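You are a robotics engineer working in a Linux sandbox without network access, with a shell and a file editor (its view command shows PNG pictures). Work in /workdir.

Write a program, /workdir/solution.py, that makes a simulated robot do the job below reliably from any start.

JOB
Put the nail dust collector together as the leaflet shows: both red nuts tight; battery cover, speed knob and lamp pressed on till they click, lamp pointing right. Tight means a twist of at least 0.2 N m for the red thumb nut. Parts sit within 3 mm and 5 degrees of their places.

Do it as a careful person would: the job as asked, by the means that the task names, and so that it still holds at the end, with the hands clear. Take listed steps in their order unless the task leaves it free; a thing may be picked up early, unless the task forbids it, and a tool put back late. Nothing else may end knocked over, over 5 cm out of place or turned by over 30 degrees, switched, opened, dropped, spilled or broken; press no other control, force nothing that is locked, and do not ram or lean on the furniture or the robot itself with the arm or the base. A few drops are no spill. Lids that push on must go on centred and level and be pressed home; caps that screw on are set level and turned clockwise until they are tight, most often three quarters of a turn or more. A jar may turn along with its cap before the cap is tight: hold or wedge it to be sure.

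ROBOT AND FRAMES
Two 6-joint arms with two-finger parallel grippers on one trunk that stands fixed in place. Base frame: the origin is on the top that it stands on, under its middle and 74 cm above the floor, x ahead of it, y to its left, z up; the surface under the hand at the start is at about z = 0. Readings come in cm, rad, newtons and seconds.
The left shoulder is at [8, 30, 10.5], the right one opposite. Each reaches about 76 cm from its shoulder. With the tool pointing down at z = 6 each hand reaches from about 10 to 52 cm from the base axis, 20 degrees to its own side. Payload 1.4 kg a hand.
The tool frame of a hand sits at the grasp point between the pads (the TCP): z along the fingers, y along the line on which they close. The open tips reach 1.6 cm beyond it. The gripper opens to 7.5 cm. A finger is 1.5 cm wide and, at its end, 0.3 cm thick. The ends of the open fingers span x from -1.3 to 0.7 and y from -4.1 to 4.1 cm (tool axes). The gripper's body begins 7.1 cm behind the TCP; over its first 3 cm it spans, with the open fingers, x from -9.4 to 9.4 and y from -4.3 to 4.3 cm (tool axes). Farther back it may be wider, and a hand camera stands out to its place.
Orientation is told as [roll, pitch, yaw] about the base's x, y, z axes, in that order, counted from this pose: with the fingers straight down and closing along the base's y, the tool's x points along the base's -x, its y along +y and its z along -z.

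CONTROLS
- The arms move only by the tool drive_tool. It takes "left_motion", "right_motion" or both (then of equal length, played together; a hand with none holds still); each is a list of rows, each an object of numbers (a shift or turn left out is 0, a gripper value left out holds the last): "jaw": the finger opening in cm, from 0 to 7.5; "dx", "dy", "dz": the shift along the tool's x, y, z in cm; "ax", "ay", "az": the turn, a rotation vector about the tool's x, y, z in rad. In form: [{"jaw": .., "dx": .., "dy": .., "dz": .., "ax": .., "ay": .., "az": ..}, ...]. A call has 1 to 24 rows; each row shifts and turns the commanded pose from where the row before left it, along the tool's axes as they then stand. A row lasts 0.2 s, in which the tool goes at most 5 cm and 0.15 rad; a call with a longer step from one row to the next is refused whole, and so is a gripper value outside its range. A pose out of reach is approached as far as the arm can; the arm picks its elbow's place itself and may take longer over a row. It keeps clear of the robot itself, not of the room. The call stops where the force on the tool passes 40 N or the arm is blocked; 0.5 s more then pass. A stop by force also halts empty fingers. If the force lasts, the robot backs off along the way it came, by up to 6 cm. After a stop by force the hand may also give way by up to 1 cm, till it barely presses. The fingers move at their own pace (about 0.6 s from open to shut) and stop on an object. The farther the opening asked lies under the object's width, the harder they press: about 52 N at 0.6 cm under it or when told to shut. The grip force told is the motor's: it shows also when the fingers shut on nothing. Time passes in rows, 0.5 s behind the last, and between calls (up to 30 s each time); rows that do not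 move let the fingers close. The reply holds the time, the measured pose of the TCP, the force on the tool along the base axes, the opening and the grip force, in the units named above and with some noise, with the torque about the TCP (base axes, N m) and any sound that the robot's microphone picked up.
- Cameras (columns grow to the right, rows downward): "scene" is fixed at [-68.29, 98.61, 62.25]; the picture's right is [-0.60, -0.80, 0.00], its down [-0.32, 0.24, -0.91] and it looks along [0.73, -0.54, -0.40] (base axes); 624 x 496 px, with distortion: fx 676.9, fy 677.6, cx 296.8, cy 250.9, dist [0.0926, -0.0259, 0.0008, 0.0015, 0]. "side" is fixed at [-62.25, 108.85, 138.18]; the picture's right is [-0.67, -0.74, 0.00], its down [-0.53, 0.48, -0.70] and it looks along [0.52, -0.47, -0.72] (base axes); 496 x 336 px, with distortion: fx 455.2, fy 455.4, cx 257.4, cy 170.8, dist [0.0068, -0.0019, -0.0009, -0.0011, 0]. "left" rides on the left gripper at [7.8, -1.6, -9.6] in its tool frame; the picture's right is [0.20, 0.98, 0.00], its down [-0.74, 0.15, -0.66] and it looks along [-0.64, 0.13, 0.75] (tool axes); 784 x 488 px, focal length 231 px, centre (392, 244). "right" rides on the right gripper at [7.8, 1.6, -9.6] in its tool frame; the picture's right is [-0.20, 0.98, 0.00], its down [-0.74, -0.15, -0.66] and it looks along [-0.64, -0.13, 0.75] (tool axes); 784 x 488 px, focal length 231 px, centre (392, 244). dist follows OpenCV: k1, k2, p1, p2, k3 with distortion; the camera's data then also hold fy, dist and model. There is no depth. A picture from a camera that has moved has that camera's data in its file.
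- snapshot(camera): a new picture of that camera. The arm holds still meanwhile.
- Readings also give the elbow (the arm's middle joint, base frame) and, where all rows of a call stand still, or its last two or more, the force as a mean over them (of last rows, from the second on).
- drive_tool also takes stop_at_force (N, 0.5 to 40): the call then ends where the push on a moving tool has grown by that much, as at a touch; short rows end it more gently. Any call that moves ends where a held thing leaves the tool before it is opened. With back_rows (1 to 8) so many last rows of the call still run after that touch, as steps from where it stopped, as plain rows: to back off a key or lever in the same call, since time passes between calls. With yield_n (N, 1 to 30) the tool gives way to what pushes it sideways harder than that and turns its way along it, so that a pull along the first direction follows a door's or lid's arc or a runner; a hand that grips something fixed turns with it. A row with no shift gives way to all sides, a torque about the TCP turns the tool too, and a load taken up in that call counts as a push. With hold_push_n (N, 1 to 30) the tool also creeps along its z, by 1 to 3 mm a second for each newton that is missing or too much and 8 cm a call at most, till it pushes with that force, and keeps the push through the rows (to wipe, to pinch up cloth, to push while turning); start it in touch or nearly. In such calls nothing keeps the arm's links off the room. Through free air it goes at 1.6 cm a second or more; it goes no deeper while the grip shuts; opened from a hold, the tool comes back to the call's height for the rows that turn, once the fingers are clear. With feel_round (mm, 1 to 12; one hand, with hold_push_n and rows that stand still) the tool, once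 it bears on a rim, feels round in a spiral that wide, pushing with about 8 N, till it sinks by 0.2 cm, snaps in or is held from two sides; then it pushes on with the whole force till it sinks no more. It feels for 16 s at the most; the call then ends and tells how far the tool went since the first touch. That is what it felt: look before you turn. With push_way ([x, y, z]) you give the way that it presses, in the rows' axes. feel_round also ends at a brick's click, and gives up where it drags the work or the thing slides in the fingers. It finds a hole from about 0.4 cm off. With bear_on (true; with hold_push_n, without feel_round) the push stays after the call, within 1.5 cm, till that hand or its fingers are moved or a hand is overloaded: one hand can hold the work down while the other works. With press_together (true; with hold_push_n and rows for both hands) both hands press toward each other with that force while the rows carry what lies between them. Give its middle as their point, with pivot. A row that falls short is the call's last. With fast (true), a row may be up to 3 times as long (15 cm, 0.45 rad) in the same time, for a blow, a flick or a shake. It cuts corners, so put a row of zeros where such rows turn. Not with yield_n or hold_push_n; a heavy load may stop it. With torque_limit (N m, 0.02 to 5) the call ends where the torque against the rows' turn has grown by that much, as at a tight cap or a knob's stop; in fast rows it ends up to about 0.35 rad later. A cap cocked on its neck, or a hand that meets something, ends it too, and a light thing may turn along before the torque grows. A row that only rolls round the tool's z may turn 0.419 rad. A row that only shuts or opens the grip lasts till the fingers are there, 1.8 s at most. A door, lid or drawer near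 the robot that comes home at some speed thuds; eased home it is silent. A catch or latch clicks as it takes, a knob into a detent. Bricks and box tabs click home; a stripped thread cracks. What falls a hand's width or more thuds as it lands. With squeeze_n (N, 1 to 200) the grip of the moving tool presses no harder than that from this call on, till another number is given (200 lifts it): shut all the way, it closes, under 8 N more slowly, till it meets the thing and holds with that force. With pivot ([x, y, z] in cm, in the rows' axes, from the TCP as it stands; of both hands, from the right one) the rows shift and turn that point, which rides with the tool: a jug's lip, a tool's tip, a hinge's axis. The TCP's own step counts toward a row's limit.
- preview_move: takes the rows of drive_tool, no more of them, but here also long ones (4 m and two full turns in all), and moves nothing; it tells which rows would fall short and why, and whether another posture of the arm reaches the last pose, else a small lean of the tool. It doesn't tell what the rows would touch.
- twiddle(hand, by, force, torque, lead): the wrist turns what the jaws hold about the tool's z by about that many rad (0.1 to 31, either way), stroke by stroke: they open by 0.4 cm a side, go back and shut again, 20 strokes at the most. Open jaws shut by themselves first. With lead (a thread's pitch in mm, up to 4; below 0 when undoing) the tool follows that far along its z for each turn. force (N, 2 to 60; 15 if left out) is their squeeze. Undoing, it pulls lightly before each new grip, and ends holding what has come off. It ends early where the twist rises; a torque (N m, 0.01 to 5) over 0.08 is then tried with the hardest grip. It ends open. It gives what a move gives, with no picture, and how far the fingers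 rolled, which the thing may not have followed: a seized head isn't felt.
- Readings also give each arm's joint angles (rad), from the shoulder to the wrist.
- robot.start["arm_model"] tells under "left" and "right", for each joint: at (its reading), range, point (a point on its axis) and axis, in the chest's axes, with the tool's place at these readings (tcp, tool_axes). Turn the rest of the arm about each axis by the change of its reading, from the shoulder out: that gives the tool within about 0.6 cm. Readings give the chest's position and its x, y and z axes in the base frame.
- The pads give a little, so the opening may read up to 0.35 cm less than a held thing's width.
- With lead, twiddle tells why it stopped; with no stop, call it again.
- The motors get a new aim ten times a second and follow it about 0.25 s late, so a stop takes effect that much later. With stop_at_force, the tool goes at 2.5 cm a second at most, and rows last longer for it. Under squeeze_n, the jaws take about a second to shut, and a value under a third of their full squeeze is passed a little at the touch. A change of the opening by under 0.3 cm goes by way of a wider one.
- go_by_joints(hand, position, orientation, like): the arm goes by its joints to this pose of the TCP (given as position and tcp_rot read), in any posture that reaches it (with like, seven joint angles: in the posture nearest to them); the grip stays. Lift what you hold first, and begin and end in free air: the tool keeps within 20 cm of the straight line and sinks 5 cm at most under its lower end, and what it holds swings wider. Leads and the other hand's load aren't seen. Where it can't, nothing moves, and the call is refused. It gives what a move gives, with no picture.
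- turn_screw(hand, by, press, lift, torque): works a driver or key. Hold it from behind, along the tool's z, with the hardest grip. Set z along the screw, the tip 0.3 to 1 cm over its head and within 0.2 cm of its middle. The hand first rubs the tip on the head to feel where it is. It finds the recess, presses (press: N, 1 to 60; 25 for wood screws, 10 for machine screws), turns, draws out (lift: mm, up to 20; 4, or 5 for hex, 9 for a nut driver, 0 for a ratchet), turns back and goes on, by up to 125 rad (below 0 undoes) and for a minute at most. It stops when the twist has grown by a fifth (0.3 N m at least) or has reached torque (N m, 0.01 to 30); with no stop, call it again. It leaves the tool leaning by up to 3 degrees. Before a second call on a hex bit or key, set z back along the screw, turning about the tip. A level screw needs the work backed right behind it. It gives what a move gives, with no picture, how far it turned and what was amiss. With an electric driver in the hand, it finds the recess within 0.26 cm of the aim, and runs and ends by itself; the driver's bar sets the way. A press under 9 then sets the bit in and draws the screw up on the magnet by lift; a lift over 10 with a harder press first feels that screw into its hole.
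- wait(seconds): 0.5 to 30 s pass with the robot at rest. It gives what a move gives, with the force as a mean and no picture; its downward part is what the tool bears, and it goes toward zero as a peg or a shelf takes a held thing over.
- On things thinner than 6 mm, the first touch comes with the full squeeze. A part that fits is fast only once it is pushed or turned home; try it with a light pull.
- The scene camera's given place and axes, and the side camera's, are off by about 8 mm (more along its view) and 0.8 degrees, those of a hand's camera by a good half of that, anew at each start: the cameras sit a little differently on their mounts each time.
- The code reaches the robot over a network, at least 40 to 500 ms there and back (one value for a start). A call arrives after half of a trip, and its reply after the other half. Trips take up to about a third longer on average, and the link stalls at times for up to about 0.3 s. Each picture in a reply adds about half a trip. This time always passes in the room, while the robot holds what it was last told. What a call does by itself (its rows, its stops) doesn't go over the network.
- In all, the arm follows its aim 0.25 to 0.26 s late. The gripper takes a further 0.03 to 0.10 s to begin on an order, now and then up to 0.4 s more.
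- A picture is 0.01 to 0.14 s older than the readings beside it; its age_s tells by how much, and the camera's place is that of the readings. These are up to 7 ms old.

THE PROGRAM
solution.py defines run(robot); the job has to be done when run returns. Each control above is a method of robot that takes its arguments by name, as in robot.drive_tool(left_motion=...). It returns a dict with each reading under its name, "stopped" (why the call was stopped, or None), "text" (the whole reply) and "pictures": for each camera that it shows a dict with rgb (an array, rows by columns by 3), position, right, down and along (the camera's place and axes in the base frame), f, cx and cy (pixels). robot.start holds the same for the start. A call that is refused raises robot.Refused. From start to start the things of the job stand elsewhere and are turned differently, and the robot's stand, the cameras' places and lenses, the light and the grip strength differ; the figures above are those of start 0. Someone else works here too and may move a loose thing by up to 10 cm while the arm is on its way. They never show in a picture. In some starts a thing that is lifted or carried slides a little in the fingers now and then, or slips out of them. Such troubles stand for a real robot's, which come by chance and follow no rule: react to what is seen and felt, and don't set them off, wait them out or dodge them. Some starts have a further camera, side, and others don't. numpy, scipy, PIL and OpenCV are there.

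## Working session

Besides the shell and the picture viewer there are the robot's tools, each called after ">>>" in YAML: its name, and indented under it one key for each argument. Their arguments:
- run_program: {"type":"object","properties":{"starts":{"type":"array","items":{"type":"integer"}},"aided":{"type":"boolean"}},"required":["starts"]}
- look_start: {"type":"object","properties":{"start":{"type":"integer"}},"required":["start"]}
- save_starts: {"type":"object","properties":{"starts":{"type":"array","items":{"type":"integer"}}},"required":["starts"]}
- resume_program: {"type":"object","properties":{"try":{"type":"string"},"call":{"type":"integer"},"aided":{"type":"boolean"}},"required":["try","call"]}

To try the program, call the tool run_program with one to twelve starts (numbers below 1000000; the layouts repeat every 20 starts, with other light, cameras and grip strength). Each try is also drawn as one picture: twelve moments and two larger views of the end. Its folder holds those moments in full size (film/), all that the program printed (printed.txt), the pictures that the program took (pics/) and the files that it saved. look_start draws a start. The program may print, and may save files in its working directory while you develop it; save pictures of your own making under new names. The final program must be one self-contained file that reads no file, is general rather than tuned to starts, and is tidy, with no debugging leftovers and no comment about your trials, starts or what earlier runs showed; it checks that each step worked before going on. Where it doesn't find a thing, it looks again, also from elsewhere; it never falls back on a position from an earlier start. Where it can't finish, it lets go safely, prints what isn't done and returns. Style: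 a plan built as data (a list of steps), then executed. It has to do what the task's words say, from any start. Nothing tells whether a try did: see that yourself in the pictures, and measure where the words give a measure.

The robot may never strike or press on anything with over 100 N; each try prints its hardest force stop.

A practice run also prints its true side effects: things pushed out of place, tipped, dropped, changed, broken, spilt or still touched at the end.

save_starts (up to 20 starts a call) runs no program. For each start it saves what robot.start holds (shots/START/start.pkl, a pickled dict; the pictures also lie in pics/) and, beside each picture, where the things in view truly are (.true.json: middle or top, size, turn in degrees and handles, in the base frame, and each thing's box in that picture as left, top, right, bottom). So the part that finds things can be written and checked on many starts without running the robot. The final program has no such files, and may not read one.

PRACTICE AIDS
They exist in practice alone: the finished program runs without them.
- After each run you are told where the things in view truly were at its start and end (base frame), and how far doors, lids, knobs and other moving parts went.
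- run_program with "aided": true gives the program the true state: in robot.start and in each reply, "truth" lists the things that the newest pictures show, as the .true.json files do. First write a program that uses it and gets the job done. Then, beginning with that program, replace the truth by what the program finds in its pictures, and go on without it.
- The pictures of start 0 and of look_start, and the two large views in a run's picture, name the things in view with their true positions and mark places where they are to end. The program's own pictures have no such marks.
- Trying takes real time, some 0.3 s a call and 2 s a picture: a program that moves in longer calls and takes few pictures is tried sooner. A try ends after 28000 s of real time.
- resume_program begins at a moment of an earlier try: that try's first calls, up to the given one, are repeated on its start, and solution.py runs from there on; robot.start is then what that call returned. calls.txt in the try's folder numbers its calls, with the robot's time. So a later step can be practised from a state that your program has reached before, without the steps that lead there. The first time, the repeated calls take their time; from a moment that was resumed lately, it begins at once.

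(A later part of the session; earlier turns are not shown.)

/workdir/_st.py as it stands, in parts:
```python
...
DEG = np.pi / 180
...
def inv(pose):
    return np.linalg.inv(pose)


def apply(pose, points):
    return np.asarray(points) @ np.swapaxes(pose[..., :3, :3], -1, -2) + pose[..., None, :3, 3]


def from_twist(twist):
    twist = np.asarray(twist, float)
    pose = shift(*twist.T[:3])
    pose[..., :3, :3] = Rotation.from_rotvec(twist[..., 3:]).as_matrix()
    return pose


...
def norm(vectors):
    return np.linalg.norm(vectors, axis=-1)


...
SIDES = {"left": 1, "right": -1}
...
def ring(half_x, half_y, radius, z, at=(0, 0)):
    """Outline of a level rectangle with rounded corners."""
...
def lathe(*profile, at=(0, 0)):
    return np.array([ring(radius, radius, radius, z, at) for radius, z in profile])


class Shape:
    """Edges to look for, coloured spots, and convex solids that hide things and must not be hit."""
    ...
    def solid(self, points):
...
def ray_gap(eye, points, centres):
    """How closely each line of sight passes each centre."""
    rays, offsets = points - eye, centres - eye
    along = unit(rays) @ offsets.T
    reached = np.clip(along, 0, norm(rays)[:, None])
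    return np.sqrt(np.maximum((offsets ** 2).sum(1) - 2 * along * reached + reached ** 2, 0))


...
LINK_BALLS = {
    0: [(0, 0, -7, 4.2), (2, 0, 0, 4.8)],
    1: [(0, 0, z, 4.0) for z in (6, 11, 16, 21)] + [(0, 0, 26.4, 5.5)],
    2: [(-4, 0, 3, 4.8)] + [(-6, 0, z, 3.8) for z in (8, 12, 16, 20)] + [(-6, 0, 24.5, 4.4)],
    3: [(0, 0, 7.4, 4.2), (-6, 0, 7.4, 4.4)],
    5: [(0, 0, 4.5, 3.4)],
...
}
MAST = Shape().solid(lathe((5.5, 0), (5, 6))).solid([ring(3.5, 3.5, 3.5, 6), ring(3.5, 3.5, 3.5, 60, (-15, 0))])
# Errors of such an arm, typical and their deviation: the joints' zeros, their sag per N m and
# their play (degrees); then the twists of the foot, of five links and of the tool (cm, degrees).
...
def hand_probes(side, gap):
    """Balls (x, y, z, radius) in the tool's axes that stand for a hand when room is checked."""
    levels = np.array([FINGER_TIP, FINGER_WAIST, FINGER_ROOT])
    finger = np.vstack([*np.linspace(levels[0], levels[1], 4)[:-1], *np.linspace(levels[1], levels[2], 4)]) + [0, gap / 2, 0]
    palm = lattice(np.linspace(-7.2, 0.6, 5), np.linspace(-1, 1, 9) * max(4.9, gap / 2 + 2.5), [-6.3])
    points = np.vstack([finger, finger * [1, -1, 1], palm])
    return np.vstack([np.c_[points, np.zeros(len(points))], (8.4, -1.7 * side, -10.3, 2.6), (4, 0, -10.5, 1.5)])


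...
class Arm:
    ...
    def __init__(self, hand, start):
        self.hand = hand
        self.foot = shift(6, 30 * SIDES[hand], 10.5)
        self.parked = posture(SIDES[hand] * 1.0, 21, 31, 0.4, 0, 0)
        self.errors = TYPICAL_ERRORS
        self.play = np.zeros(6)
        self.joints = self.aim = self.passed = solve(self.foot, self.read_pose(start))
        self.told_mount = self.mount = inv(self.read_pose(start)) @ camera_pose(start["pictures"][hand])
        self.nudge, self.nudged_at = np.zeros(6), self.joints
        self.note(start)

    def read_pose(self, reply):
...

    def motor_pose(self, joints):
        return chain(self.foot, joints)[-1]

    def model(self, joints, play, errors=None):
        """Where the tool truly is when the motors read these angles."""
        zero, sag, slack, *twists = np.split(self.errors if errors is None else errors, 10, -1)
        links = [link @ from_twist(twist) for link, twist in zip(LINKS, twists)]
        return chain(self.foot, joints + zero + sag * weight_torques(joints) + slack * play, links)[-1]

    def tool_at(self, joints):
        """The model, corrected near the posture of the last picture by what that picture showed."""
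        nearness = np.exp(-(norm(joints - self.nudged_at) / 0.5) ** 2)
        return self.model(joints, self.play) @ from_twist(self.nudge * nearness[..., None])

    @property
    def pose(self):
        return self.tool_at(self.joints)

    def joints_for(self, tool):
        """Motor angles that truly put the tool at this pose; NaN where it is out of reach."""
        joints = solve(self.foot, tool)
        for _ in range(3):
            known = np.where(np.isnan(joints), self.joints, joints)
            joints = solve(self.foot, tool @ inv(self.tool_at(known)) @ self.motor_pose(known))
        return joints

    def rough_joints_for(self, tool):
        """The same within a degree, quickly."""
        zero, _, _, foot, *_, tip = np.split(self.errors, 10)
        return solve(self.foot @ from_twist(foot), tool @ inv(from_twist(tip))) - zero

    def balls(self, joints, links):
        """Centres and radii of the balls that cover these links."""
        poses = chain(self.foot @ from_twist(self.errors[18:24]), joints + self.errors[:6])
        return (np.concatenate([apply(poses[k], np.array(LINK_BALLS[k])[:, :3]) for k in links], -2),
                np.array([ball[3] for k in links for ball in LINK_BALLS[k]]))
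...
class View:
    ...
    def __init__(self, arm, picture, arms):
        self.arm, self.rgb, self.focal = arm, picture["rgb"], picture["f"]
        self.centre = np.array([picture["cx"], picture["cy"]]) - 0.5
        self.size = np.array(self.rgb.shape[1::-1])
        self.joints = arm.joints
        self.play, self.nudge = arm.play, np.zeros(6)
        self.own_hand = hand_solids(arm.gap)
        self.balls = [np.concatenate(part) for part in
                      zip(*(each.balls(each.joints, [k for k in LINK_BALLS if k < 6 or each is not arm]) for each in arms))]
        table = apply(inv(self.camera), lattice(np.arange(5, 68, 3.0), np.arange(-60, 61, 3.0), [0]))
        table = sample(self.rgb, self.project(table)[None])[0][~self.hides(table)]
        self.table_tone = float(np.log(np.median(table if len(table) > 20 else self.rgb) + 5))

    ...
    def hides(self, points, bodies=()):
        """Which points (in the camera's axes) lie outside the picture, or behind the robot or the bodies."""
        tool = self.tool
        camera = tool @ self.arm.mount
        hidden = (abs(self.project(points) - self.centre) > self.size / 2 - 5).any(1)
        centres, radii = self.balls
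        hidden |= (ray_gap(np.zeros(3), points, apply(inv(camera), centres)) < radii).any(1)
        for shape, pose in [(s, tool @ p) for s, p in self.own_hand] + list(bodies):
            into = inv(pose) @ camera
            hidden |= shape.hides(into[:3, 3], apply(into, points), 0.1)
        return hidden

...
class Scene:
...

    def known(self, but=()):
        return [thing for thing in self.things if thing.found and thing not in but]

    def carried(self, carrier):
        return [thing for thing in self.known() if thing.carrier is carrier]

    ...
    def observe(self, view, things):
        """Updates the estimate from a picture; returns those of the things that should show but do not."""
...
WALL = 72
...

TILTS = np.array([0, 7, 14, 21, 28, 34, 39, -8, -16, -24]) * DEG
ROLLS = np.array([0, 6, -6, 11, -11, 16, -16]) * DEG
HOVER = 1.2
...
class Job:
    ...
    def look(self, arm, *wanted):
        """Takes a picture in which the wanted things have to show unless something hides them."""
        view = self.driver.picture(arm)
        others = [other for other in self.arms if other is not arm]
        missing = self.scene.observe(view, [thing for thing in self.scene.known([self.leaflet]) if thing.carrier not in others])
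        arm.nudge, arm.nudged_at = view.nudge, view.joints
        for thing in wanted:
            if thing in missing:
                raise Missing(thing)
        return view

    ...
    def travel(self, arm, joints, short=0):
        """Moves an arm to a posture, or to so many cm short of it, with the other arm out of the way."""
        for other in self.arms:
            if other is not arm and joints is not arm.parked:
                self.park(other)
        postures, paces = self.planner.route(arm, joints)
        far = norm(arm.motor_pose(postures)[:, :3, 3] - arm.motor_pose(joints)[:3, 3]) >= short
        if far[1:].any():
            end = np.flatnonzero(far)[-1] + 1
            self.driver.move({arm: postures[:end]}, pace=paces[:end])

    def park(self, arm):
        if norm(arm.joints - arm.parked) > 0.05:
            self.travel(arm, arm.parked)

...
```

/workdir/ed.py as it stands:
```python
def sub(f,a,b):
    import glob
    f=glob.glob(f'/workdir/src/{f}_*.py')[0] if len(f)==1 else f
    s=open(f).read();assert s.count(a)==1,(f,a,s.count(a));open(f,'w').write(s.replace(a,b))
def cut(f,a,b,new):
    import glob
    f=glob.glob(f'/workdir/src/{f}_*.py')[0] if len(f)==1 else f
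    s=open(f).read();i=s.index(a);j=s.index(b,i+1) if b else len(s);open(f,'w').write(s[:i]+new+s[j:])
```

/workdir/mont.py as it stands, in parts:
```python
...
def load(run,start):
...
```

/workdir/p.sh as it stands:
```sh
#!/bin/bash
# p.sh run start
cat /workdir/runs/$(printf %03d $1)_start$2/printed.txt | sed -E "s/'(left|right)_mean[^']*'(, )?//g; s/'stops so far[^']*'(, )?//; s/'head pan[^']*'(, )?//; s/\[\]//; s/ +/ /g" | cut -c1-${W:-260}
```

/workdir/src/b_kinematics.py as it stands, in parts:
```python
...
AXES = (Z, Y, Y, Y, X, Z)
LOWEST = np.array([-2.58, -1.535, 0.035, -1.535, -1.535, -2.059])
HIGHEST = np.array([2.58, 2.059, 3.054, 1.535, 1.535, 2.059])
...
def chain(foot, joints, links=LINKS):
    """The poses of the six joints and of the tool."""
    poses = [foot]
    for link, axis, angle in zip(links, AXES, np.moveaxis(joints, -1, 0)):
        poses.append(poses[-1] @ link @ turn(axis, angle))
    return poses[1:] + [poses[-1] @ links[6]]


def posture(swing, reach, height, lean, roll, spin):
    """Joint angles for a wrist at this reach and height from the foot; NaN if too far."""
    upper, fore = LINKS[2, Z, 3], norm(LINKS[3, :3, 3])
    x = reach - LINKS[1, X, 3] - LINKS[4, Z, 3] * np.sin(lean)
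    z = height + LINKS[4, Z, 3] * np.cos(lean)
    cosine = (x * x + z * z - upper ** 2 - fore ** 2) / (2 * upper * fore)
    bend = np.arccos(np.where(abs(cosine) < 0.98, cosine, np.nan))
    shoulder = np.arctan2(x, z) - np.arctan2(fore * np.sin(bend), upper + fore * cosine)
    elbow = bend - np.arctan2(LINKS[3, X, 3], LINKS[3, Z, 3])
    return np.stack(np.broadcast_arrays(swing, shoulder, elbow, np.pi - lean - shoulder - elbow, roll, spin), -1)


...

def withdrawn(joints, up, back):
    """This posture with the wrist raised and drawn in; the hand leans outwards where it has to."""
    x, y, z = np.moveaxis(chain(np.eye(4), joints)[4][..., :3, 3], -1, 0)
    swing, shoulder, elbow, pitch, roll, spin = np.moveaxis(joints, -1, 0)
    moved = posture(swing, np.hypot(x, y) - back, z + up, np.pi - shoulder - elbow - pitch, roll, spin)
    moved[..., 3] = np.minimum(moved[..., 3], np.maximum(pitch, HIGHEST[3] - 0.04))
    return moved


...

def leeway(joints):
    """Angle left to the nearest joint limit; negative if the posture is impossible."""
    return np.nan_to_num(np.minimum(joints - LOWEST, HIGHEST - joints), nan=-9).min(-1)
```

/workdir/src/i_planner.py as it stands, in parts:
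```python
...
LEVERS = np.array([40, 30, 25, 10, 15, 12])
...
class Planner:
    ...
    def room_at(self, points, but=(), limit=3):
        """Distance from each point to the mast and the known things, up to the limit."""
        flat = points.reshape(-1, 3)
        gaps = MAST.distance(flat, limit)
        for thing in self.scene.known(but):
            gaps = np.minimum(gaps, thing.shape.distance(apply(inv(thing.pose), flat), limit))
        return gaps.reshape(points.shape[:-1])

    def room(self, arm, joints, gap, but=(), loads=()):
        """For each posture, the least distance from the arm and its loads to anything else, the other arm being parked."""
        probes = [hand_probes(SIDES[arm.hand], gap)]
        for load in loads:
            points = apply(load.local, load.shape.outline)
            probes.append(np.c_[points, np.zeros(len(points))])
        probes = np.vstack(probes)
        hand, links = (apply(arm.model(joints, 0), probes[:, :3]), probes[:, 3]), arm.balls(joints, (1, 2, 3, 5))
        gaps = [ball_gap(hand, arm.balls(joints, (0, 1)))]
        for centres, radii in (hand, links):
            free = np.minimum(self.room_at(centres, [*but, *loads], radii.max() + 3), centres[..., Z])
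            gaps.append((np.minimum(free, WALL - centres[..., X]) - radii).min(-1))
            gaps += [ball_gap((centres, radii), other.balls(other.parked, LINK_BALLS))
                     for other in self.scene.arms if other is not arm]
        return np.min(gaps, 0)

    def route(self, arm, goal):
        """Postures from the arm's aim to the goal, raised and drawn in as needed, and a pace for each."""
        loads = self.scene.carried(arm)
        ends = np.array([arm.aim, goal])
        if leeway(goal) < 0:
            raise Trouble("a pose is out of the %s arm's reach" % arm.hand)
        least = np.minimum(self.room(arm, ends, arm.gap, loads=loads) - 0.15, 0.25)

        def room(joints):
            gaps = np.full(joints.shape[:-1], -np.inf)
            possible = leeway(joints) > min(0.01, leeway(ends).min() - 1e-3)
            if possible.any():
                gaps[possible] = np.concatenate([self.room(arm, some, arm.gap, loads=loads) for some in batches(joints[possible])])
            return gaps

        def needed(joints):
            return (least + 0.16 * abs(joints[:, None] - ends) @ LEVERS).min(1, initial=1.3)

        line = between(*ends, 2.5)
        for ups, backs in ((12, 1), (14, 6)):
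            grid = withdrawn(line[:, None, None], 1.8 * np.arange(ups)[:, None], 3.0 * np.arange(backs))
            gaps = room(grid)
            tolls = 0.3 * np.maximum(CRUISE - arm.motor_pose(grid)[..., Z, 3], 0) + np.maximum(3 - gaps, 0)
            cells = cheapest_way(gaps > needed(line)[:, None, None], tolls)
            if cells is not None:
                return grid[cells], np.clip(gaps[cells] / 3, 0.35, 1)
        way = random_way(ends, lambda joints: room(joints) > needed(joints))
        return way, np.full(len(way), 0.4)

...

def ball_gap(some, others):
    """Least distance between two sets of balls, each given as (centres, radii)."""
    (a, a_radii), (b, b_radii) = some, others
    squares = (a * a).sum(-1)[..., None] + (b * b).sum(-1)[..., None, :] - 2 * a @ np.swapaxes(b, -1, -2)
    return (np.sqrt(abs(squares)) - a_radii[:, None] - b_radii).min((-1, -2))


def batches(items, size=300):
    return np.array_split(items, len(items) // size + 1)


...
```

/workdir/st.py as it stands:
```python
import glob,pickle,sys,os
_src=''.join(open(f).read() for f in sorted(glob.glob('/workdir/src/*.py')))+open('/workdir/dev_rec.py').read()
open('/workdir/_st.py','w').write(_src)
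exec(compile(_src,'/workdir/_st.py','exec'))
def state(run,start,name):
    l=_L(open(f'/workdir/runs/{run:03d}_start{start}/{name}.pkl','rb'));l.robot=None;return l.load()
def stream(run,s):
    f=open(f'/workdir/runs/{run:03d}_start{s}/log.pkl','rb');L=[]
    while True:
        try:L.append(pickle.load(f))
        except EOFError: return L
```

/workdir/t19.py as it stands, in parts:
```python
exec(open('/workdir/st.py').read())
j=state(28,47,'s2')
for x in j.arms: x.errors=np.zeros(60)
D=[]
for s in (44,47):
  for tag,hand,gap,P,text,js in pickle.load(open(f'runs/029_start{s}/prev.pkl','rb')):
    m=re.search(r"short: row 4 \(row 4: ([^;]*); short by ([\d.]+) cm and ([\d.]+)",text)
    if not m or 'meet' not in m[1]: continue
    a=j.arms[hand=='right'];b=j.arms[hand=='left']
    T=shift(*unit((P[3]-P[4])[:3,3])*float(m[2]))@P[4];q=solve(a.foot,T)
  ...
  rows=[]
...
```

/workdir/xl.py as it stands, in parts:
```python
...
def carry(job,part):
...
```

View /workdir/v/a.png

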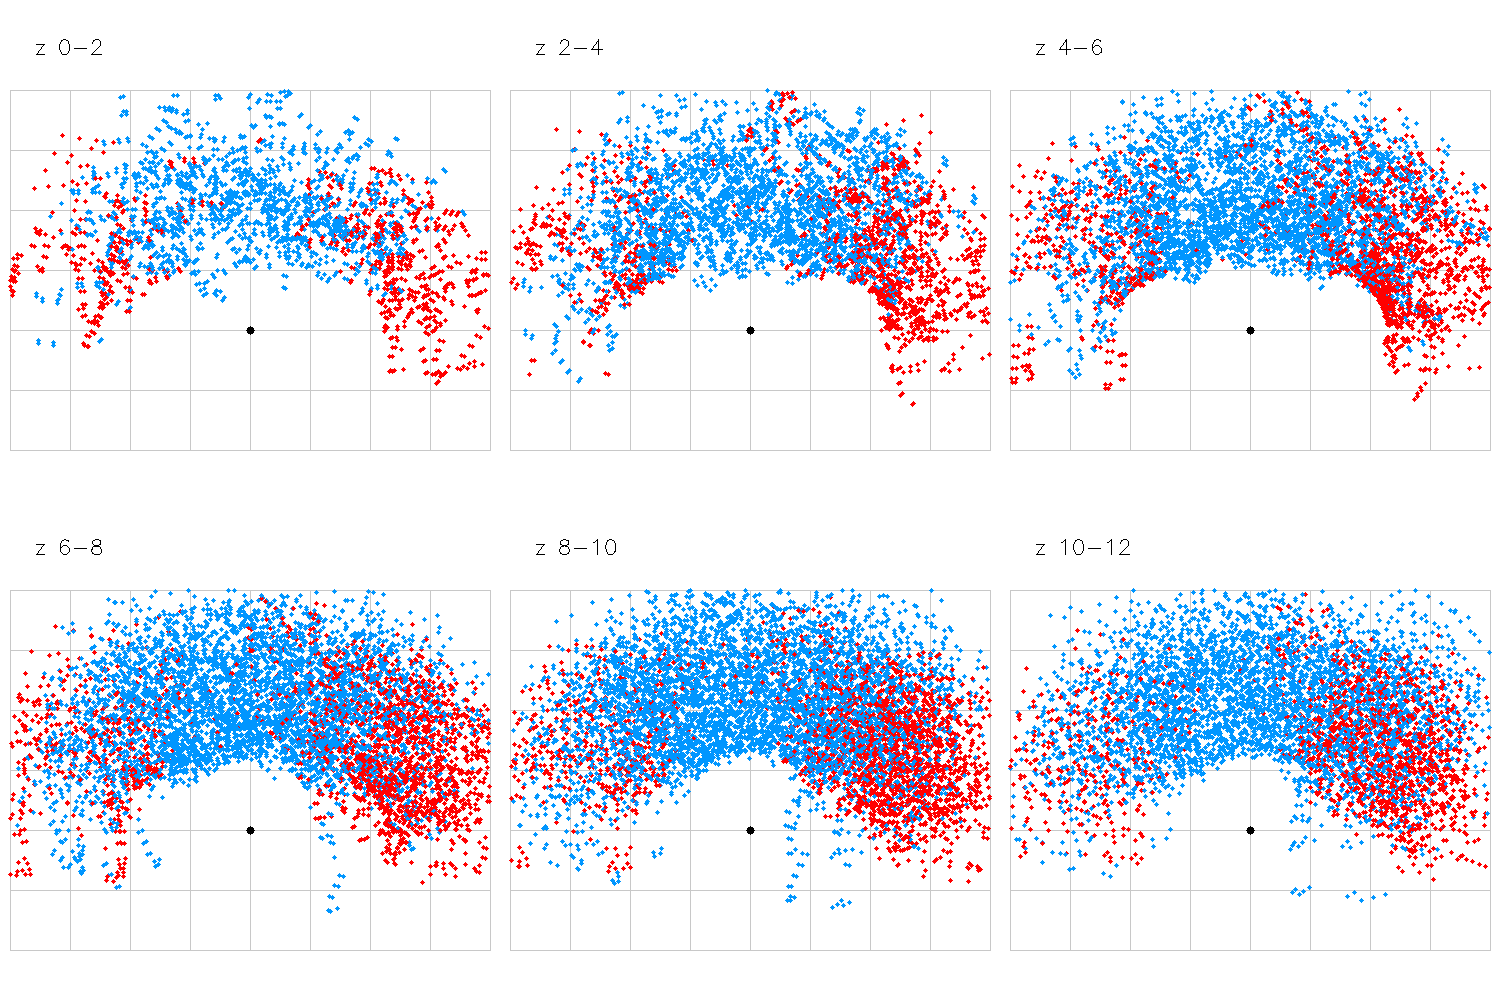

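```bash
cd /workdir && cat > t20.py <<'E'
__name__='x'
exec(open('/workdir/t19.py').read())
from scipy.optimize import least_squares
S=[]
for tag,why,a,b,gap,T,q,qb in D:
    PP=hand_probes(SIDES[a.hand],gap);o=a if tag=='own' else b
    S.append((apply(T,PP[:,:3]),PP,o.foot[:3,3],a.balls(q,(0,1)) if tag=='own' else b.balls(qb,(0,1))))
def gaps(p,full=False):
    out=[]
    for H,PP,f,(C,R) in S:
        r=PP[:,3].copy();r[-2]=p[4];R=R.copy();R[1]=p[5]
        d=H-[f[0]+p[3],f[1],p[2]];d[:,1]-=np.clip(d[:,1],-p[0],p[0]);c=norm(d)-p[1]-r
        g=(norm(H[:,None]-C)-r[:,None]-R).min(1)
        out.append((min(c.min(),g.min()),c.min()<g.min(),*PP[np.minimum(c,g).argmin(),:3]))
    return np.array(out) if full else np.array(out)[:,0]
p=least_squares(gaps,[6.6,5,3.5,0,2,4.8],loss='soft_l1',f_scale=.3).x;print(p)
G=gaps(p,True)
for k in (0,1): print(k,(G[:,1]==k).sum(),np.percentile(G[G[:,1]==k,0],[0,5,25,50,75,90,95,99,100]))
print(G[G[:,0]>.8]);print(G[G[:,0]<-.9])
E
python t20.py; cat all7.sh t7.py
```

```text
[ 7.72  3.79  4.72  0.72  1.58  4.97]
0 198 [-1.00 -0.64 -0.27 -0.00  0.27  0.72  1.02  1.78  2.91]
1 163 [-2.10 -0.75 -0.20 -0.04  0.25  0.69  1.69  2.87  3.40]
[[  1.12   0.00  -7.20  -6.25  -6.30]
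 [  1.15   0.00   8.40  -1.70 -10.30]
 [  2.91   0.00  -7.20  -4.69  -6.30]
 [  1.19   1.00  -7.20   3.13  -6.30]
 [  0.80   1.00   0.46  -3.75   1.60]
 [  2.59   1.00  -7.20   6.25  -6.30]
 [  0.90   0.00  -1.35   4.90  -6.30]
 [  1.15   0.00   8.40  -1.70 -10.30]
 [  1.08   1.00   0.60   4.90  -6.30]
 [  2.06   1.00  -7.20  -2.45  -6.30]
 [  1.94   1.00   0.47  -1.75   0.69]
 [  3.40   1.00  -7.20  -4.90  -6.30]
 [  3.33   1.00  -3.73   2.62  -2.35]
 [  1.19   0.00  -7.20  -4.90  -6.30]
 [  1.76   0.00  -7.20  -4.90  -6.30]
 [  1.06   0.00   8.40  -1.70 -10.30]
 [  1.01   0.00  -7.20  -6.25  -6.30]
 [  0.81   0.00  -5.25  -6.25  -6.30]
 [  0.97   0.00  -7.20  -6.25  -6.30]
 [  0.90   0.00   0.60  -6.25  -6.30]
 [  1.12   1.00   0.46   3.75   1.60]
 [  1.73   1.00  -3.73  -4.62  -2.35]
 [  1.08   0.00  -7.20   6.25  -6.30]
 [  2.06   1.00  -7.20   3.12  -6.30]
 [  1.83   1.00  -7.20   6.25  -6.30]
 [  1.75   1.00  -4.67   3.75  -3.58]
 [  0.83   0.00   8.40   1.70 -10.30]
 [  1.61   0.00  -7.20  -4.90  -6.30]
 [  1.29   1.00  -3.30  -4.90  -6.30]
 [  2.18   0.00  -7.20  -4.90  -6.30]
 [  0.81   0.00  -1.35   4.90  -6.30]]
[[ -2.10   1.00   0.46   3.75   1.60]
 [ -1.76   1.00   0.46  -4.01   1.60]
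 [ -1.00   0.00   4.00   0.00 -10.50]
 [ -0.90   1.00   0.46  -2.01   1.60]
 [ -1.37   1.00  -0.80  -1.75   1.60]
 [ -1.08   1.00   0.46  -2.01   1.60]
 [ -1.92   1.00  -0.80  -2.01   1.60]]
export OMP_NUM_THREADS=1 OPENBLAS_NUM_THREADS=1
python t7.py 0 1 2 3 4 5 6 7 8 9 > /tmp/a.txt 2>&1 &
sleep 1; python t7.py 10 11 12 13 14 15 16 17 18 19 > /tmp/b.txt 2>&1; wait; cat /tmp/a.txt /tmp/b.txt
from dev import *
def world(st):
    S=pickle.load(open(f'shots/{st}/start.pkl','rb'));it=[]
    for f in glob.glob(f'shots/{st}/pics/*.true.json'): it+=json.load(open(f))['things']
    arms=[Arm(h,S) for h in SIDES];parts=make_parts();H=Thing('housing',housing_shape());Lf=Thing('leaflet',leaflet_shape());sc=Scene(arms,[H,Lf]+parts);tr=truths(it)
    if st==0: tr.append(('knob',shift(30.1,5.4)))
    if st in(10,13,19): tr.append(('leaflet',shift(60,-22)@turn(Z,-np.pi/2)))
    for k,P in tr: sc.put([t for t in sc.things if t.name.split()[-1]==k and t.local is None][0],P,FLAT)
    for a in arms: a.joints=a.aim=a.parked
    return sc,arms,H,parts
ORDER=['fan','first nut','second nut','filter','grille','battery','battery cover','speed knob','wrist rest','lamp','brush']
if __name__=='__main__':
  for st in map(int,sys.argv[1:]):
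    sc,arms,H,parts=world(st);pl=Planner(sc);out=[];t=time.time();parts={p.name:p for p in parts}
    def go(a,T):
        j=a.joints_for(T)
        for o in arms:
            if o is not a and o.aim is not o.parked: pl.route(o,o.parked);o.aim=o.joints=o.parked
        pl.route(a,j);a.joints=a.aim=j
    def jump(a,T): a.joints=a.aim=a.joints_for(T);assert leeway(a.joints)>0,'jump'
    for n in ORDER:
        p=parts[n];seat=H.pose@p.seat;txt=n.split()[-1][:3]+' '
        try:
            M=pl.mountings(p,seat);best=M[0][0];O=[(min(c,best+DETOUR),a,g) for c,a,g in M]
            for k in range(3):
                c,a,g,r=pl.picking(p,p.pose,O);assert a,'nopick %.1f'%best;txt+=f"{a.hand[0]}{g.tilt/DEG:.0f}"+(f"/{r/DEG:.0f}" if r else '')+'L'*(g.width!=p.grips[0].width)+(f"w{np.arctan2(-g.pose[0,1],g.pose[1,1])/DEG:.0f}" if n=='lamp' else '')+(f"({c:.0f})" if c>6.5 else '')
                W=g.ways(p.pose,r);a.gap=g.opening(WIDE);go(a,W[1]);jump(a,W[0]);a.gap=g.width;jump(a,raised(a.pose,2));sc.put(p,a.pose@inv(g.pose),FLAT,a);p.grip=g
                c,P=pl.placing(a,p,seat@p.twins,g)
                if c<best+DETOUR+1: break
                P=pl.resting_place(a,p,M);go(a,raised(P,HOVER)@g.pose);sc.put(p,P,FLAT);a.gap=g.opening(NARROW);jump(a,g.ways(P)[1]);txt+='~'
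            else: raise Trouble('loop')
            go(a,raised(P,p.travel+HOVER)@g.pose);jump(a,P@g.pose);txt+=f" {c:.1f}"
            sc.put(p,P,FLAT,H);a.gap=g.opening(NARROW);jump(a,g.ways(P)[1])
            if 'nut' in n: txt+=f" S{max(len(pl.stroke(a,p,seat)) for a in arms)*6-6}"
            if n[-4:] in('lamp','over','knob'): c,a,g,r=pl.picking(p,P,[(6*g.tilt,a,g) for _,a,g in M]);txt+=f" P{g.tilt/DEG:.0f}" if a else ' NOPRESS'
        except (Trouble,AssertionError) as e:
            txt+=' !!'+str(e).upper();sc.put(p,seat,FLAT,H)
            for a in arms: a.joints=a.aim=a.parked
        out.append(txt)
    print(st,round(time.time()-t),'|'.join(out),flush=True)
```

```bash
cd /workdir && python - <<'E'
from ed import *
sub('b',"LOWEST = np.array([-2.58, -1.535, 0.035,","LOWEST = np.array([-2.58, -1.535, 0.47,")
sub('b',"abs(cosine) < 0.98","abs(cosine) < 1")
sub('b','''def withdrawn(joints, up, back):''','''def withdrawn(joints, up, back, max_pitch):''')
sub('b',"HIGHEST[3] - 0.04","max_pitch")
cut('b',"def leeway(",None,"")
cut('d',"MAST = ","MAST = Shape" if False else "# Errors of such",'''FEET = np.array([(6.7, 30 * side + y, 4.7, 3.8) for side in SIDES.values() for y in np.linspace(-7.7, 7.7, 9)])
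MAST = Shape().solid(lathe((5.5, 0), (5, 6))).solid([ring(3.5, 3.5, 3.5, 6), ring(3.5, 3.5, 3.5, 60, (-15, 0))])
''')
sub('d',"-10.3, 2.6)","-10.3, 2.1)")
sub('d','''        self.nudge, self.nudged_at = np.zeros(6), self.joints
''','''        self.nudge, self.nudged_at = np.zeros(6), self.joints
        self.blocked = np.zeros((0, 6))
''')
sub('d','''    def motor_pose(self, joints):''','''    @property
    def limits(self):
        """The range of the readings within which the joints truly stay off their stops."""
        return LOWEST - np.minimum(self.errors[:6], 0), HIGHEST - np.maximum(self.errors[:6], 0)

    def leeway(self, joints):
        """Angle left to the nearest joint limit; negative if the posture is impossible."""
        lowest, highest = self.limits
        return np.nan_to_num(np.minimum(joints - lowest, highest - joints), nan=-9).min(-1)

    def motor_pose(self, joints):''')
cut('d',"    def balls(self",None,'''    def balls(self, joints, links, as_read=False):
        """The balls that cover these links, where they truly are or else where the motors read them."""
        errors = self.errors * (not as_read)
        poses = chain(self.foot @ from_twist(errors[18:24]), joints + errors[:6])
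        return np.concatenate([carry(poses[k], np.array(LINK_BALLS[k])) for k in links], -2)


''')
sub('a','''def from_twist(''','''def carry(pose, balls):
    """Moves balls, given as rows of (x, y, z, radius)."""
    centres = apply(pose, balls[:, :3])
    return np.concatenate([centres, np.broadcast_to(balls[:, 3:], centres.shape[:-1] + (1,))], -1)


def from_twist(''')
cut('e',"        self.balls = [","        table = apply",'''        self.balls = np.vstack([each.balls(each.joints, [k for k in LINK_BALLS if k < 6 or each is not arm]) for each in arms])
''')
sub('e','''        centres, radii = self.balls
        hidden |= (ray_gap(np.zeros(3), points, apply(inv(camera), centres)) < radii).any(1)''','''        hidden |= (ray_gap(np.zeros(3), points, apply(inv(camera), self.balls[:, :3])) < self.balls[:, 3]).any(1)''')
cut('i',"    def room(self","    def route(",'''    def room(self, arm, joints, gap, but=(), loads=()):
        """For each posture, the least distance from the arm and its loads to anything else, the other arm being parked."""
        other, probes = self.scene.other(arm), hand_probes(SIDES[arm.hand], gap)
        outlines = [np.pad(apply(load.local, load.shape.outline), ((0, 0), (0, 1))) for load in loads]
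        hand = carry(arm.model(joints, 0), np.vstack([probes, *outlines]))
        gaps = [ball_gap(hand, arm.balls(joints, (0, 1))) + 0.8, self.robots_room(arm, joints, probes)]
        for balls in (hand, arm.balls(joints, (1, 2, 3, 5))):
            free = np.minimum(self.room_at(balls[..., :3], [*but, *loads], balls[..., 3].max() + 3), balls[..., Z])
            gaps += [(np.minimum(free, WALL - balls[..., X]) - balls[..., 3]).min(-1),
                     ball_gap(balls, other.balls(other.parked, LINK_BALLS))]
        return np.min(gaps, 0)

    def robots_room(self, arm, joints, probes):
        """The room left till the robot halts the arm to keep it off itself, or till it is where it was halted before."""
        other, hand = self.scene.other(arm), carry(arm.motor_pose(joints), probes)
        whole = np.concatenate([hand, arm.balls(joints, (2, 3, 5), True)], -2)
        return np.min([ball_gap(hand, FEET), ball_gap(hand, arm.balls(joints, (0, 1), True)),
                       ball_gap(whole, other.balls(other.parked, LINK_BALLS, True)) - 2.2,
                       norm((joints[:, None] - arm.blocked) * LEVERS).min(-1, initial=np.inf) - 3], 0)

''')
s=open('src/i_planner.py').read().replace(' leeway(',' arm.leeway(');open('src/i_planner.py','w').write(s)
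sub('i',"3.0 * np.arange(backs))","3.0 * np.arange(backs), arm.limits[1][3] - 0.04)")
cut('i',"def ball_gap","def batches",'''def ball_gap(some, others):
    """Least distance between two sets of balls."""
    a, b = some[..., :3], others[..., :3]
    squares = (a * a).sum(-1)[..., None] + (b * b).sum(-1)[..., None, :] - 2 * a @ np.swapaxes(b, -1, -2)
    return (np.sqrt(abs(squares)) - some[..., 3:] - others[..., None, :, 3]).min((-1, -2))


''')
sub('f','''    def known(self''','''    def other(self, arm):
        return self.arms[1 - self.arms.index(arm)]

    def known(self''')
sub('h',"-8, -16, -24]","-8, -16, -24, -32, -39]")
sub('h',"16, -16])","16, -16, 21, -21])")
sub('k','''        others = [other for other in self.arms if other is not arm]
        missing = self.scene.observe(view, [thing for thing in self.scene.known([self.leaflet]) if thing.carrier not in others])''','''        missing = self.scene.observe(view, self.scene.known([self.leaflet, *self.scene.carried(self.scene.other(arm))]))''')
sub('k','''        for other in self.arms:
            if other is not arm and joints is not arm.parked:
                self.park(other)
''','''        if joints is not arm.parked:
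            self.park(self.scene.other(arm))
''')
sub('t7.py',"assert leeway(a.joints)","assert a.leeway(a.joints)")
sub('t7.py',"    for a in arms: a.joints=a.aim=a.parked\n    return","""    for a in arms: a.joints=a.aim=a.parked
    if os.environ.get('ERR'):
        E=pickle.load(open('errs.pkl','rb'));g=np.random.default_rng([st,int(os.environ['ERR'])])
        for a in arms: a.errors=E[g.integers(len(E))]
        print('  zero',[a.errors[3:6]/DEG for a in arms])
    return""")
exec(open('st.py').read())
pickle.dump([a.errors for s in (40,41,42,43,44,45,46,47,48,49,51,52) for a in state(28,s,'s2').arms],open('errs.pkl','wb'))
E
grep -n "leeway" src/*.py | grep -v "arm.leeway"; tail -5 src/b_kinematics.py; time bash all7.sh
```

```text
src/d_arm.py:113:    def leeway(self, joints):
src/e_vision.py:3:# A colour is (lightness over the table's, red over green, blue over green) as logarithms: middle, leeway.
src/e_vision.py:21:    return np.exp(-0.5 * sum(((value - middle) / leeway) ** 2 for value, middle, leeway in zip(values, *COLOURS[colour])))
    *poses, tool = chain(np.eye(4), joints)
    point = apply(tool, [lever])[0]
    return [np.cross(point - pose[:3, 3], [0, 0, -force / 100]) @ pose[:3, axis] for pose, axis in zip(poses, AXES)] / STIFFNESS


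0 26 fan l0 0.7|nut r34 2.2 S126|nut l28 2.0 S126|fil l0 0.9|gri l21L 1.5|bat l14 1.7|cov r0~l0 1.5 P0|kno l0 1.4 P0|res r28(8)~l0 3.4|lam r21w-0 1.6 P0|bru l28 1.7
1 23 fan l0 0.8|nut l0 0.9 S144|nut r39/11(8) 2.6 S108|fil l0 0.9|gri l21L 1.5|bat r8~l0 1.5|cov l21 1.7 P0|kno l7 1.3 P0|res r0(7)~l16 2.4|lam r14w-0~l8w-150 1.7 P8|bru r39 2.0
2 18 fan r0 0.8|nut r0 0.9 S174|nut r0 1.0 S102|fil l14 1.4|gri l14 1.6|bat r0 1.5|cov r0 1.3 P0|kno r7 1.3 P0|res r8/-16(7) 2.0|lam r8w-150 1.6 P0|bru r21 1.7
3 13 fan r0 1.1|nut r0 1.6 S84|nut r0 1.3 S174|fil l0L 1.1|gri l0 1.0|bat r28 2.3|cov r28 2.1 P7|kno r14 1.5 P0|res r8/-6 1.8|lam r16w105 2.3 P16|bru r14 1.6
4 45 fan l0 0.7|nut r32/-16(10)~l0 0.9 S198|nut l21 1.5 S66|fil l0 0.8|gri l21 1.4|bat r28 2.2|cov r28 2.1 P0|kno r0~l14 1.5 P8|res l0 1.5|lam r0w180(7)~l28w-0 3.7 P28|bru l21 1.4
5 31 fan l0 0.7|nut r34~l0 0.9 S150|nut l7 1.2 S102|fil l0 0.9|gri l14L 1.3|bat l14/-6 1.7|cov l7 1.3 P0|kno l7 1.3 P0|res r7(7)~l8 2.1|lam r0w180~l8w-150 1.6 P0|bru l21 1.7
6 17 fan l0 0.7|nut l0 0.9 S132|nut l0 1.0 S120|fil l0 0.9|gri l34L 1.9|bat l34 2.3|cov r0~l0 1.4 P0|kno l0 1.2 P0|res r0~l0 2.1|lam r0w180~l8w-135 1.7 P8|bru r28 1.6
7 18 fan l0 0.7|nut l34 2.0 S138|nut l0 1.0 S114|fil l0 0.9|gri l8 1.4|bat r39(7)~l0 1.5|cov l21 1.7 P0|kno l7 1.2 P0|res r24/-6(9)~l0 2.0|lam r8w-165~l8w-150 1.8 P8|bru l14 1.7
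8 20 fan l0 0.9|nut l0 0.9 S162|nut l0 1.0 S96|fil l0 0.8|gri l0 1.0|bat r0~l0 1.5|cov r0~l0 1.3 P0|kno r14 1.4 P0|res r39/-6(8)~l0 1.8|lam r14w-0~l0w180 1.5 P0|bru r21 1.6
9 16 fan r0 0.9|nut l0 0.9 S162|nut r28 1.7 S102|fil l0 1.0|gri l21 1.5|bat r7 1.6|cov r7 1.4 P0|kno r14 1.5 P0|res r24 2.8|lam r8/6w-150 2.8 P0|bru r28 2.0
10 22 fan r0 0.7|nut r0 1.0 S108|nut r0 0.9 S144|fil r14 1.3|gri l28 1.6|bat r0 1.6|cov r0 1.4 P0|kno r0 1.2 P0|res r28 2.5|lam r0w180~l14w-0 1.5 P8|bru r39 2.1
11 23 fan r0 0.8|nut r0 1.3 S180|nut r0 1.0 S174|fil l21 1.5|gri l21 1.6|bat r34 2.5|cov r28 2.3 P7|kno r0 1.2 P0|res r21 2.2|lam r0w180~l34w30 2.0 P16|bru r14 1.4
12 20 fan r0 0.8|nut r21 1.5 S120|nut r0 0.9 S186|fil l0 1.2|gri l7L 1.3|bat r21 2.7|cov r16 2.2 P14|kno r0 1.2 P0|res r7 1.4|lam r24w90 3.6 P24|bru r14 1.6
13 29 fan r0 0.7|nut r0 1.0 S102|nut r32/-11(7) 2.3 S144|fil r0 0.8|gri l39 2.0|bat r0 1.7|cov r0 1.6 P0|kno r0 1.2 P0|res r34 2.6|lam r39w135(7)~l28w-0 1.9 P16|bru r14 1.5
14 16 fan l0 0.8|nut l0 1.0 S198|nut l0 0.9 S168|fil l0 0.8|gri l21 1.5|bat r0 2.0|cov r7 1.7 P0|kno l28 1.8 P0|res r28 1.8|lam r8w-135 1.6 P8|bru l14 2.4
15 22 fan r0 1.1|nut r0 1.5 S72|nut r0 1.3 S192|fil l0 0.8|gri l0 1.1|bat r28 2.2|cov r21 1.9 P8|kno r14 1.8 P0|res r21 2.2|lam r28w-0(7)~r16w120 2.1 P16|bru r14 1.5
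16 23 fan l0 0.7|nut l8 1.3 S144|nut l0 1.0 S108|fil l0 0.9|gri l7L 1.2|bat r8~l0 1.5|cov r0~l0 1.3 P0|kno l14 1.3 P0|res r16/6(8)~l0 2.0|lam r8w135~l8w-150 1.6 P0|bru l14 1.7
17 14 fan l0 0.8|nut l24 1.9 S120|nut l0 1.0 S138|fil l0 1.0|gri l7L 1.2|bat r16 2.5|cov r16 2.3 P7|kno l7 1.4 P0|res r39 2.3|lam r34w15 1.9 P0|bru r39~l7 1.5
18 17 fan r0 1.0|nut r0 1.3 S114|nut r0 1.2 S192|fil l7 1.0|gri l7 1.2|bat r14 2.2|cov r21 1.8 P14|kno r14 1.5 P0|res r24 2.2|lam r0w180~r16w120 2.1 P16|bru r14 1.5
19 16 fan r0 0.7|nut r34 2.3 S84|nut r0 0.9 S180|fil r7 0.9|gri l21L 1.7|bat r0 2.2|cov r0 2.0 P0|kno r0 1.2 P0|res r34/6 2.1|lam r24w90 2.4 P24|bru r21 2.1
real	4m3.018s
user	7m29.939s
sys	0m7.479s
```

```bash
cd /workdir && mkdir -p /tmp/w1 && cp -r src t7.py dev.py mont.py errs.pkl all7.sh /tmp/w1/ && ln -sfn /workdir/shots /tmp/w1/shots && cd /tmp/w1 && sed -i 's#/workdir/#/tmp/w1/#g' dev.py && (export OMP_NUM_THREADS=1 OPENBLAS_NUM_THREADS=1; nohup sh -c 'for e in 1 2; do ERR=$e python t7.py $(seq 0 19); done' > /tmp/w1/out.txt 2>&1 &) ; cd /workdir; W=300 bash p.sh 28 45 | awk '/STEP 7/,/STEP 8/' | grep -v "^ #" | cut -c1-230 | sed -n '12,200p' | awk 'NR<30 || NR>50'
```

```text
 > grille JUDGE [-44.22 18.26 -7.90 -0.10 -0.00 21.71] -7.84 False T[-44.66 18.64] z-7.93 yaw22 tilt0
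 > grille PICK left 28 0 3.9 T[-44.66 18.64] z-7.93 yaw22 tilt0
 look #404 nudge [ 0.06 0.04 -0.03 0.08 0.02 0.07] grille 0.88/0.48/902
 look #406 nudge [ 0.05 0.00 -0.01 0.07 -0.02 0.01] grille 0.89/0.45/1558[-0.00 -0.05 -0.00 0.00 -0.00 0.18]
 look #408 nudge [ 0.02 -0.01 -0.04 0.02 0.02 0.04] grille 0.89/0.42/1590
 look #412 nudge [ 0.00 0.00 0.00 0.00 0.00 0.00] grille 0.83/0.44/1582[-0.03 -0.03 -0.02 0.10 0.09 -0.00]
 look #414 nudge [ 0.03 -0.01 0.01 -0.09 -0.03 -0.02] housing 0.93/0.76/1002| filter 0.71/0.66/1142[ 0.07 -0.04 0.03 -0.05 0.06 0.13]| grille 0.67/0.67/1590[ 0.01 0.03 -0.03 0.11 0.02 -0.03]| rest 0.89/0.93/260
 look #416 nudge [-0.01 0.01 -0.01 0.07 0.02 -0.05] housing 0.74/0.68/2824| grille 0.71/0.66/1588[ 0.06 0.00 0.02 0.20 0.31 -0.21]| rest 0.90/0.84/268
 > grille ins [-0.16 -0.16 0.60 -0.14] [ 0.00 0.00] [ 0.00 0.00 0.00] 0.1 False T[-0.09 -0.22] z0.47 yaw0 tilt1
 > grille ins [-0.03 -0.06 0.28 0.07] [ 0.00 0.00] [ 0.09 0.09 0.08] 0.1 False T[ 0.01 -0.13] z0.07 yaw0 tilt2
 look #420 nudge [-0.05 -0.01 -0.02 -0.02 -0.06 -0.06] housing 0.90/0.75/2527| grille 0.63/0.57/1166[-0.04 -0.04 0.11 1.18 -0.46 0.78]| rest 0.88/0.75/197
 > grille ins [ 0.02 0.02 0.32 0.90] [ 0.00 0.00] [ 0.11 0.12 0.04] 0.1 True T[ 0.01 -0.13] z-0.03 yaw0 tilt3
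 > grille ins [-0.06 0.05 0.35 0.03] [-0.04 -0.04] [ 0.10 0.11 -0.45] 0.1 True T[ 0.01 -0.13] z-0.03 yaw-1 tilt2
 > grille ins [-0.04 0.02 0.34 -0.14] [ 0.00 -0.08] [ 0.11 0.06 -0.47] 0.1 True T[ 0.01 -0.13] z-0.03 yaw-1 tilt3
 > grille ins [ 0.00 0.03 0.33 -0.15] [ 0.00 -0.08] [ 0.13 0.00 -0.39] 0.1 True T[ 0.01 -0.13] z-0.03 yaw-1 tilt3
 look #425 nudge [-0.03 0.01 -0.01 -0.06 0.00 -0.03] housing 0.87/0.76/2637| grille 0.60/0.59/1148[-0.01 -0.00 -0.01 1.47 0.12 -0.25]| rest 0.86/0.79/189
 > grille ins [ 0.03 0.04 0.33 -0.42] [ 0.00 -0.08] [ 0.13 -0.05 -0.31] 0.1 True T[ 0.01 -0.13] z-0.03 yaw-1 tilt3
 > grille ins [ 0.02 -0.18 0.32 -0.26] [ 0.00 -0.08] [ 0.12 -0.12 -0.08] 0.1 True T[ 0.00 -0.33] z-0.03 yaw-1 tilt3
 > grille ins [-0.04 -0.15 0.31 0.05] [-0.04 -0.08] [ 0.11 -0.06 0.06] 0.1 True T[ 0.00 -0.33] z-0.03 yaw0 tilt3
 > grille ins [ 0.02 -0.00 0.31 0.34] [ 0.08 -0.08] [ 0.11 -0.03 0.03] 0.1 True T[ 0.11 -0.23] z-0.03 yaw0 tilt3
 look #430 nudge [-0.05 -0.02 -0.01 -0.01 -0.03 -0.03] housing 0.84/0.75/2597| grille 0.46/0.58/824[-0.04 -0.02 0.02 -0.04 0.04 -0.02]| rest 0.88/0.77/142
 > grille ins [ 0.11 0.05 0.33 0.29] [ 0.08 -0.08] [ 0.14 -0.07 -0.16] 0.1 True T[ 0.11 -0.13] z-0.03 yaw0 tilt3
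 > grille ins [ 0.10 -0.03 0.33 0.25] [ 0.08 -0.08] [ 0.13 -0.14 -0.32] 0.1 True T[ 0.11 -0.23] z-0.03 yaw0 tilt3
 > grille ins [ 0.06 0.02 0.35 -0.06] [-0.12 -0.04] [ 0.11 -0.17 -0.45] 0.1 True T[ 0.01 -0.23] z-0.03 yaw0 tilt3
 > grille ins [-0.06 0.02 0.36 -0.23] [-0.12 -0.04] [ 0.01 -0.20 -0.42] 0.1 True T[-0.09 -0.22] z-0.03 yaw-1 tilt3
 look #435 nudge [-0.03 -0.04 0.00 0.05 0.00 -0.00] housing 0.82/0.78/2476| grille 0.60/0.62/1136[-0.14 0.03 -0.05 2.48 -0.72 0.80]| rest 0.80/0.81/150
 > grille ins [ 0.10 -0.03 0.31 0.38] [-0.12 -0.08] [-0.02 -0.24 -0.29] 0.1 True T[ 0.01 -0.23] z-0.03 yaw-1 tilt3
 > grille ins [ 0.11 -0.06 0.58 -0.27] [-0.12 -0.08] [-0.14 -0.27 -0.50] 0.1 True T[ 0.00 -0.33] z0.07 yaw-1 tilt3
 > grille ins [ 0.13 -0.09 0.59 -0.50] [-0.12 -0.08] [-0.27 -0.28 -0.36] 0.1 True T[-0.00 -0.43] z-0.03 yaw-2 tilt3
 look #460 nudge [-0.00 -0.05 0.00 0.14 -0.03 -0.06] housing 0.74/0.68/2600| grille 0.62/0.63/1344[ 0.03 0.00 0.02 -0.34 0.13 -0.00]| rest 0.86/0.50/77
 > grille ins [ 0.14 0.03 0.64 -0.14] [-0.16 -0.04] [-0.55 -0.24 0.18] 0.1 True T[ 0.01 -0.13] z-0.03 yaw-1 tilt3
 > grille ins [ 0.10 0.05 0.62 0.01] [-0.16 -0.04] [-0.55 -0.28 0.26] 0.1 True T[ 0.01 -0.13] z-0.03 yaw-1 tilt3
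place grille: the grille does not go in
 look #462 nudge [ 0.01 -0.04 -0.01 0.20 -0.03 -0.01] housing 0.74/0.68/2676| grille 0.64/0.68/1237[-0.00 0.10 -0.03 0.93 -0.27 0.48]| rest 0.86/0.50/70
 look #464 nudge [ 0.03 0.01 0.01 -0.00 0.03 -0.02] housing 0.78/0.75/2639| grille 0.78/0.69/1653[ 0.39 0.10 0.11 2.43 0.83 -1.79]| rest 0.84/0.90/116
 > grille ins [-0.05 -0.14 0.42 -0.48] [ 0.00 0.00] [ 0.00 0.00 0.00] 0.1 False T[ 0.01 -0.13] z0.27 yaw0 tilt1
 > grille ins [-0.04 0.02 -0.01 -0.28] [ 0.00 0.00] [ 0.03 0.07 0.26] 0.1 False T[ 0.12 0.07] z-0.03 yaw0 tilt0
 look #468 nudge [-0.02 -0.00 -0.00 -0.00 -0.06 -0.00] housing 0.84/0.86/3319| grille 0.69/0.59/326[-0.08 -0.01 0.07 -0.15 0.91 0.32]
 > grille ins [-0.02 0.07 0.03 0.27] [ 0.00 0.00] [ 0.05 0.06 0.42] 0.1 True T[ 0.12 0.07] z-0.03 yaw0 tilt0
 look #472 nudge [ 0.02 0.05 0.01 -0.02 -0.02 -0.01] housing 0.84/0.89/3104| grille 0.23/0.57/1443| rest 0.84/0.90/98
place grille: the grille is not where it should be
=== FAILED 7
STATE fail7 call 472
=== STEP 8 place battery cpu 110
```

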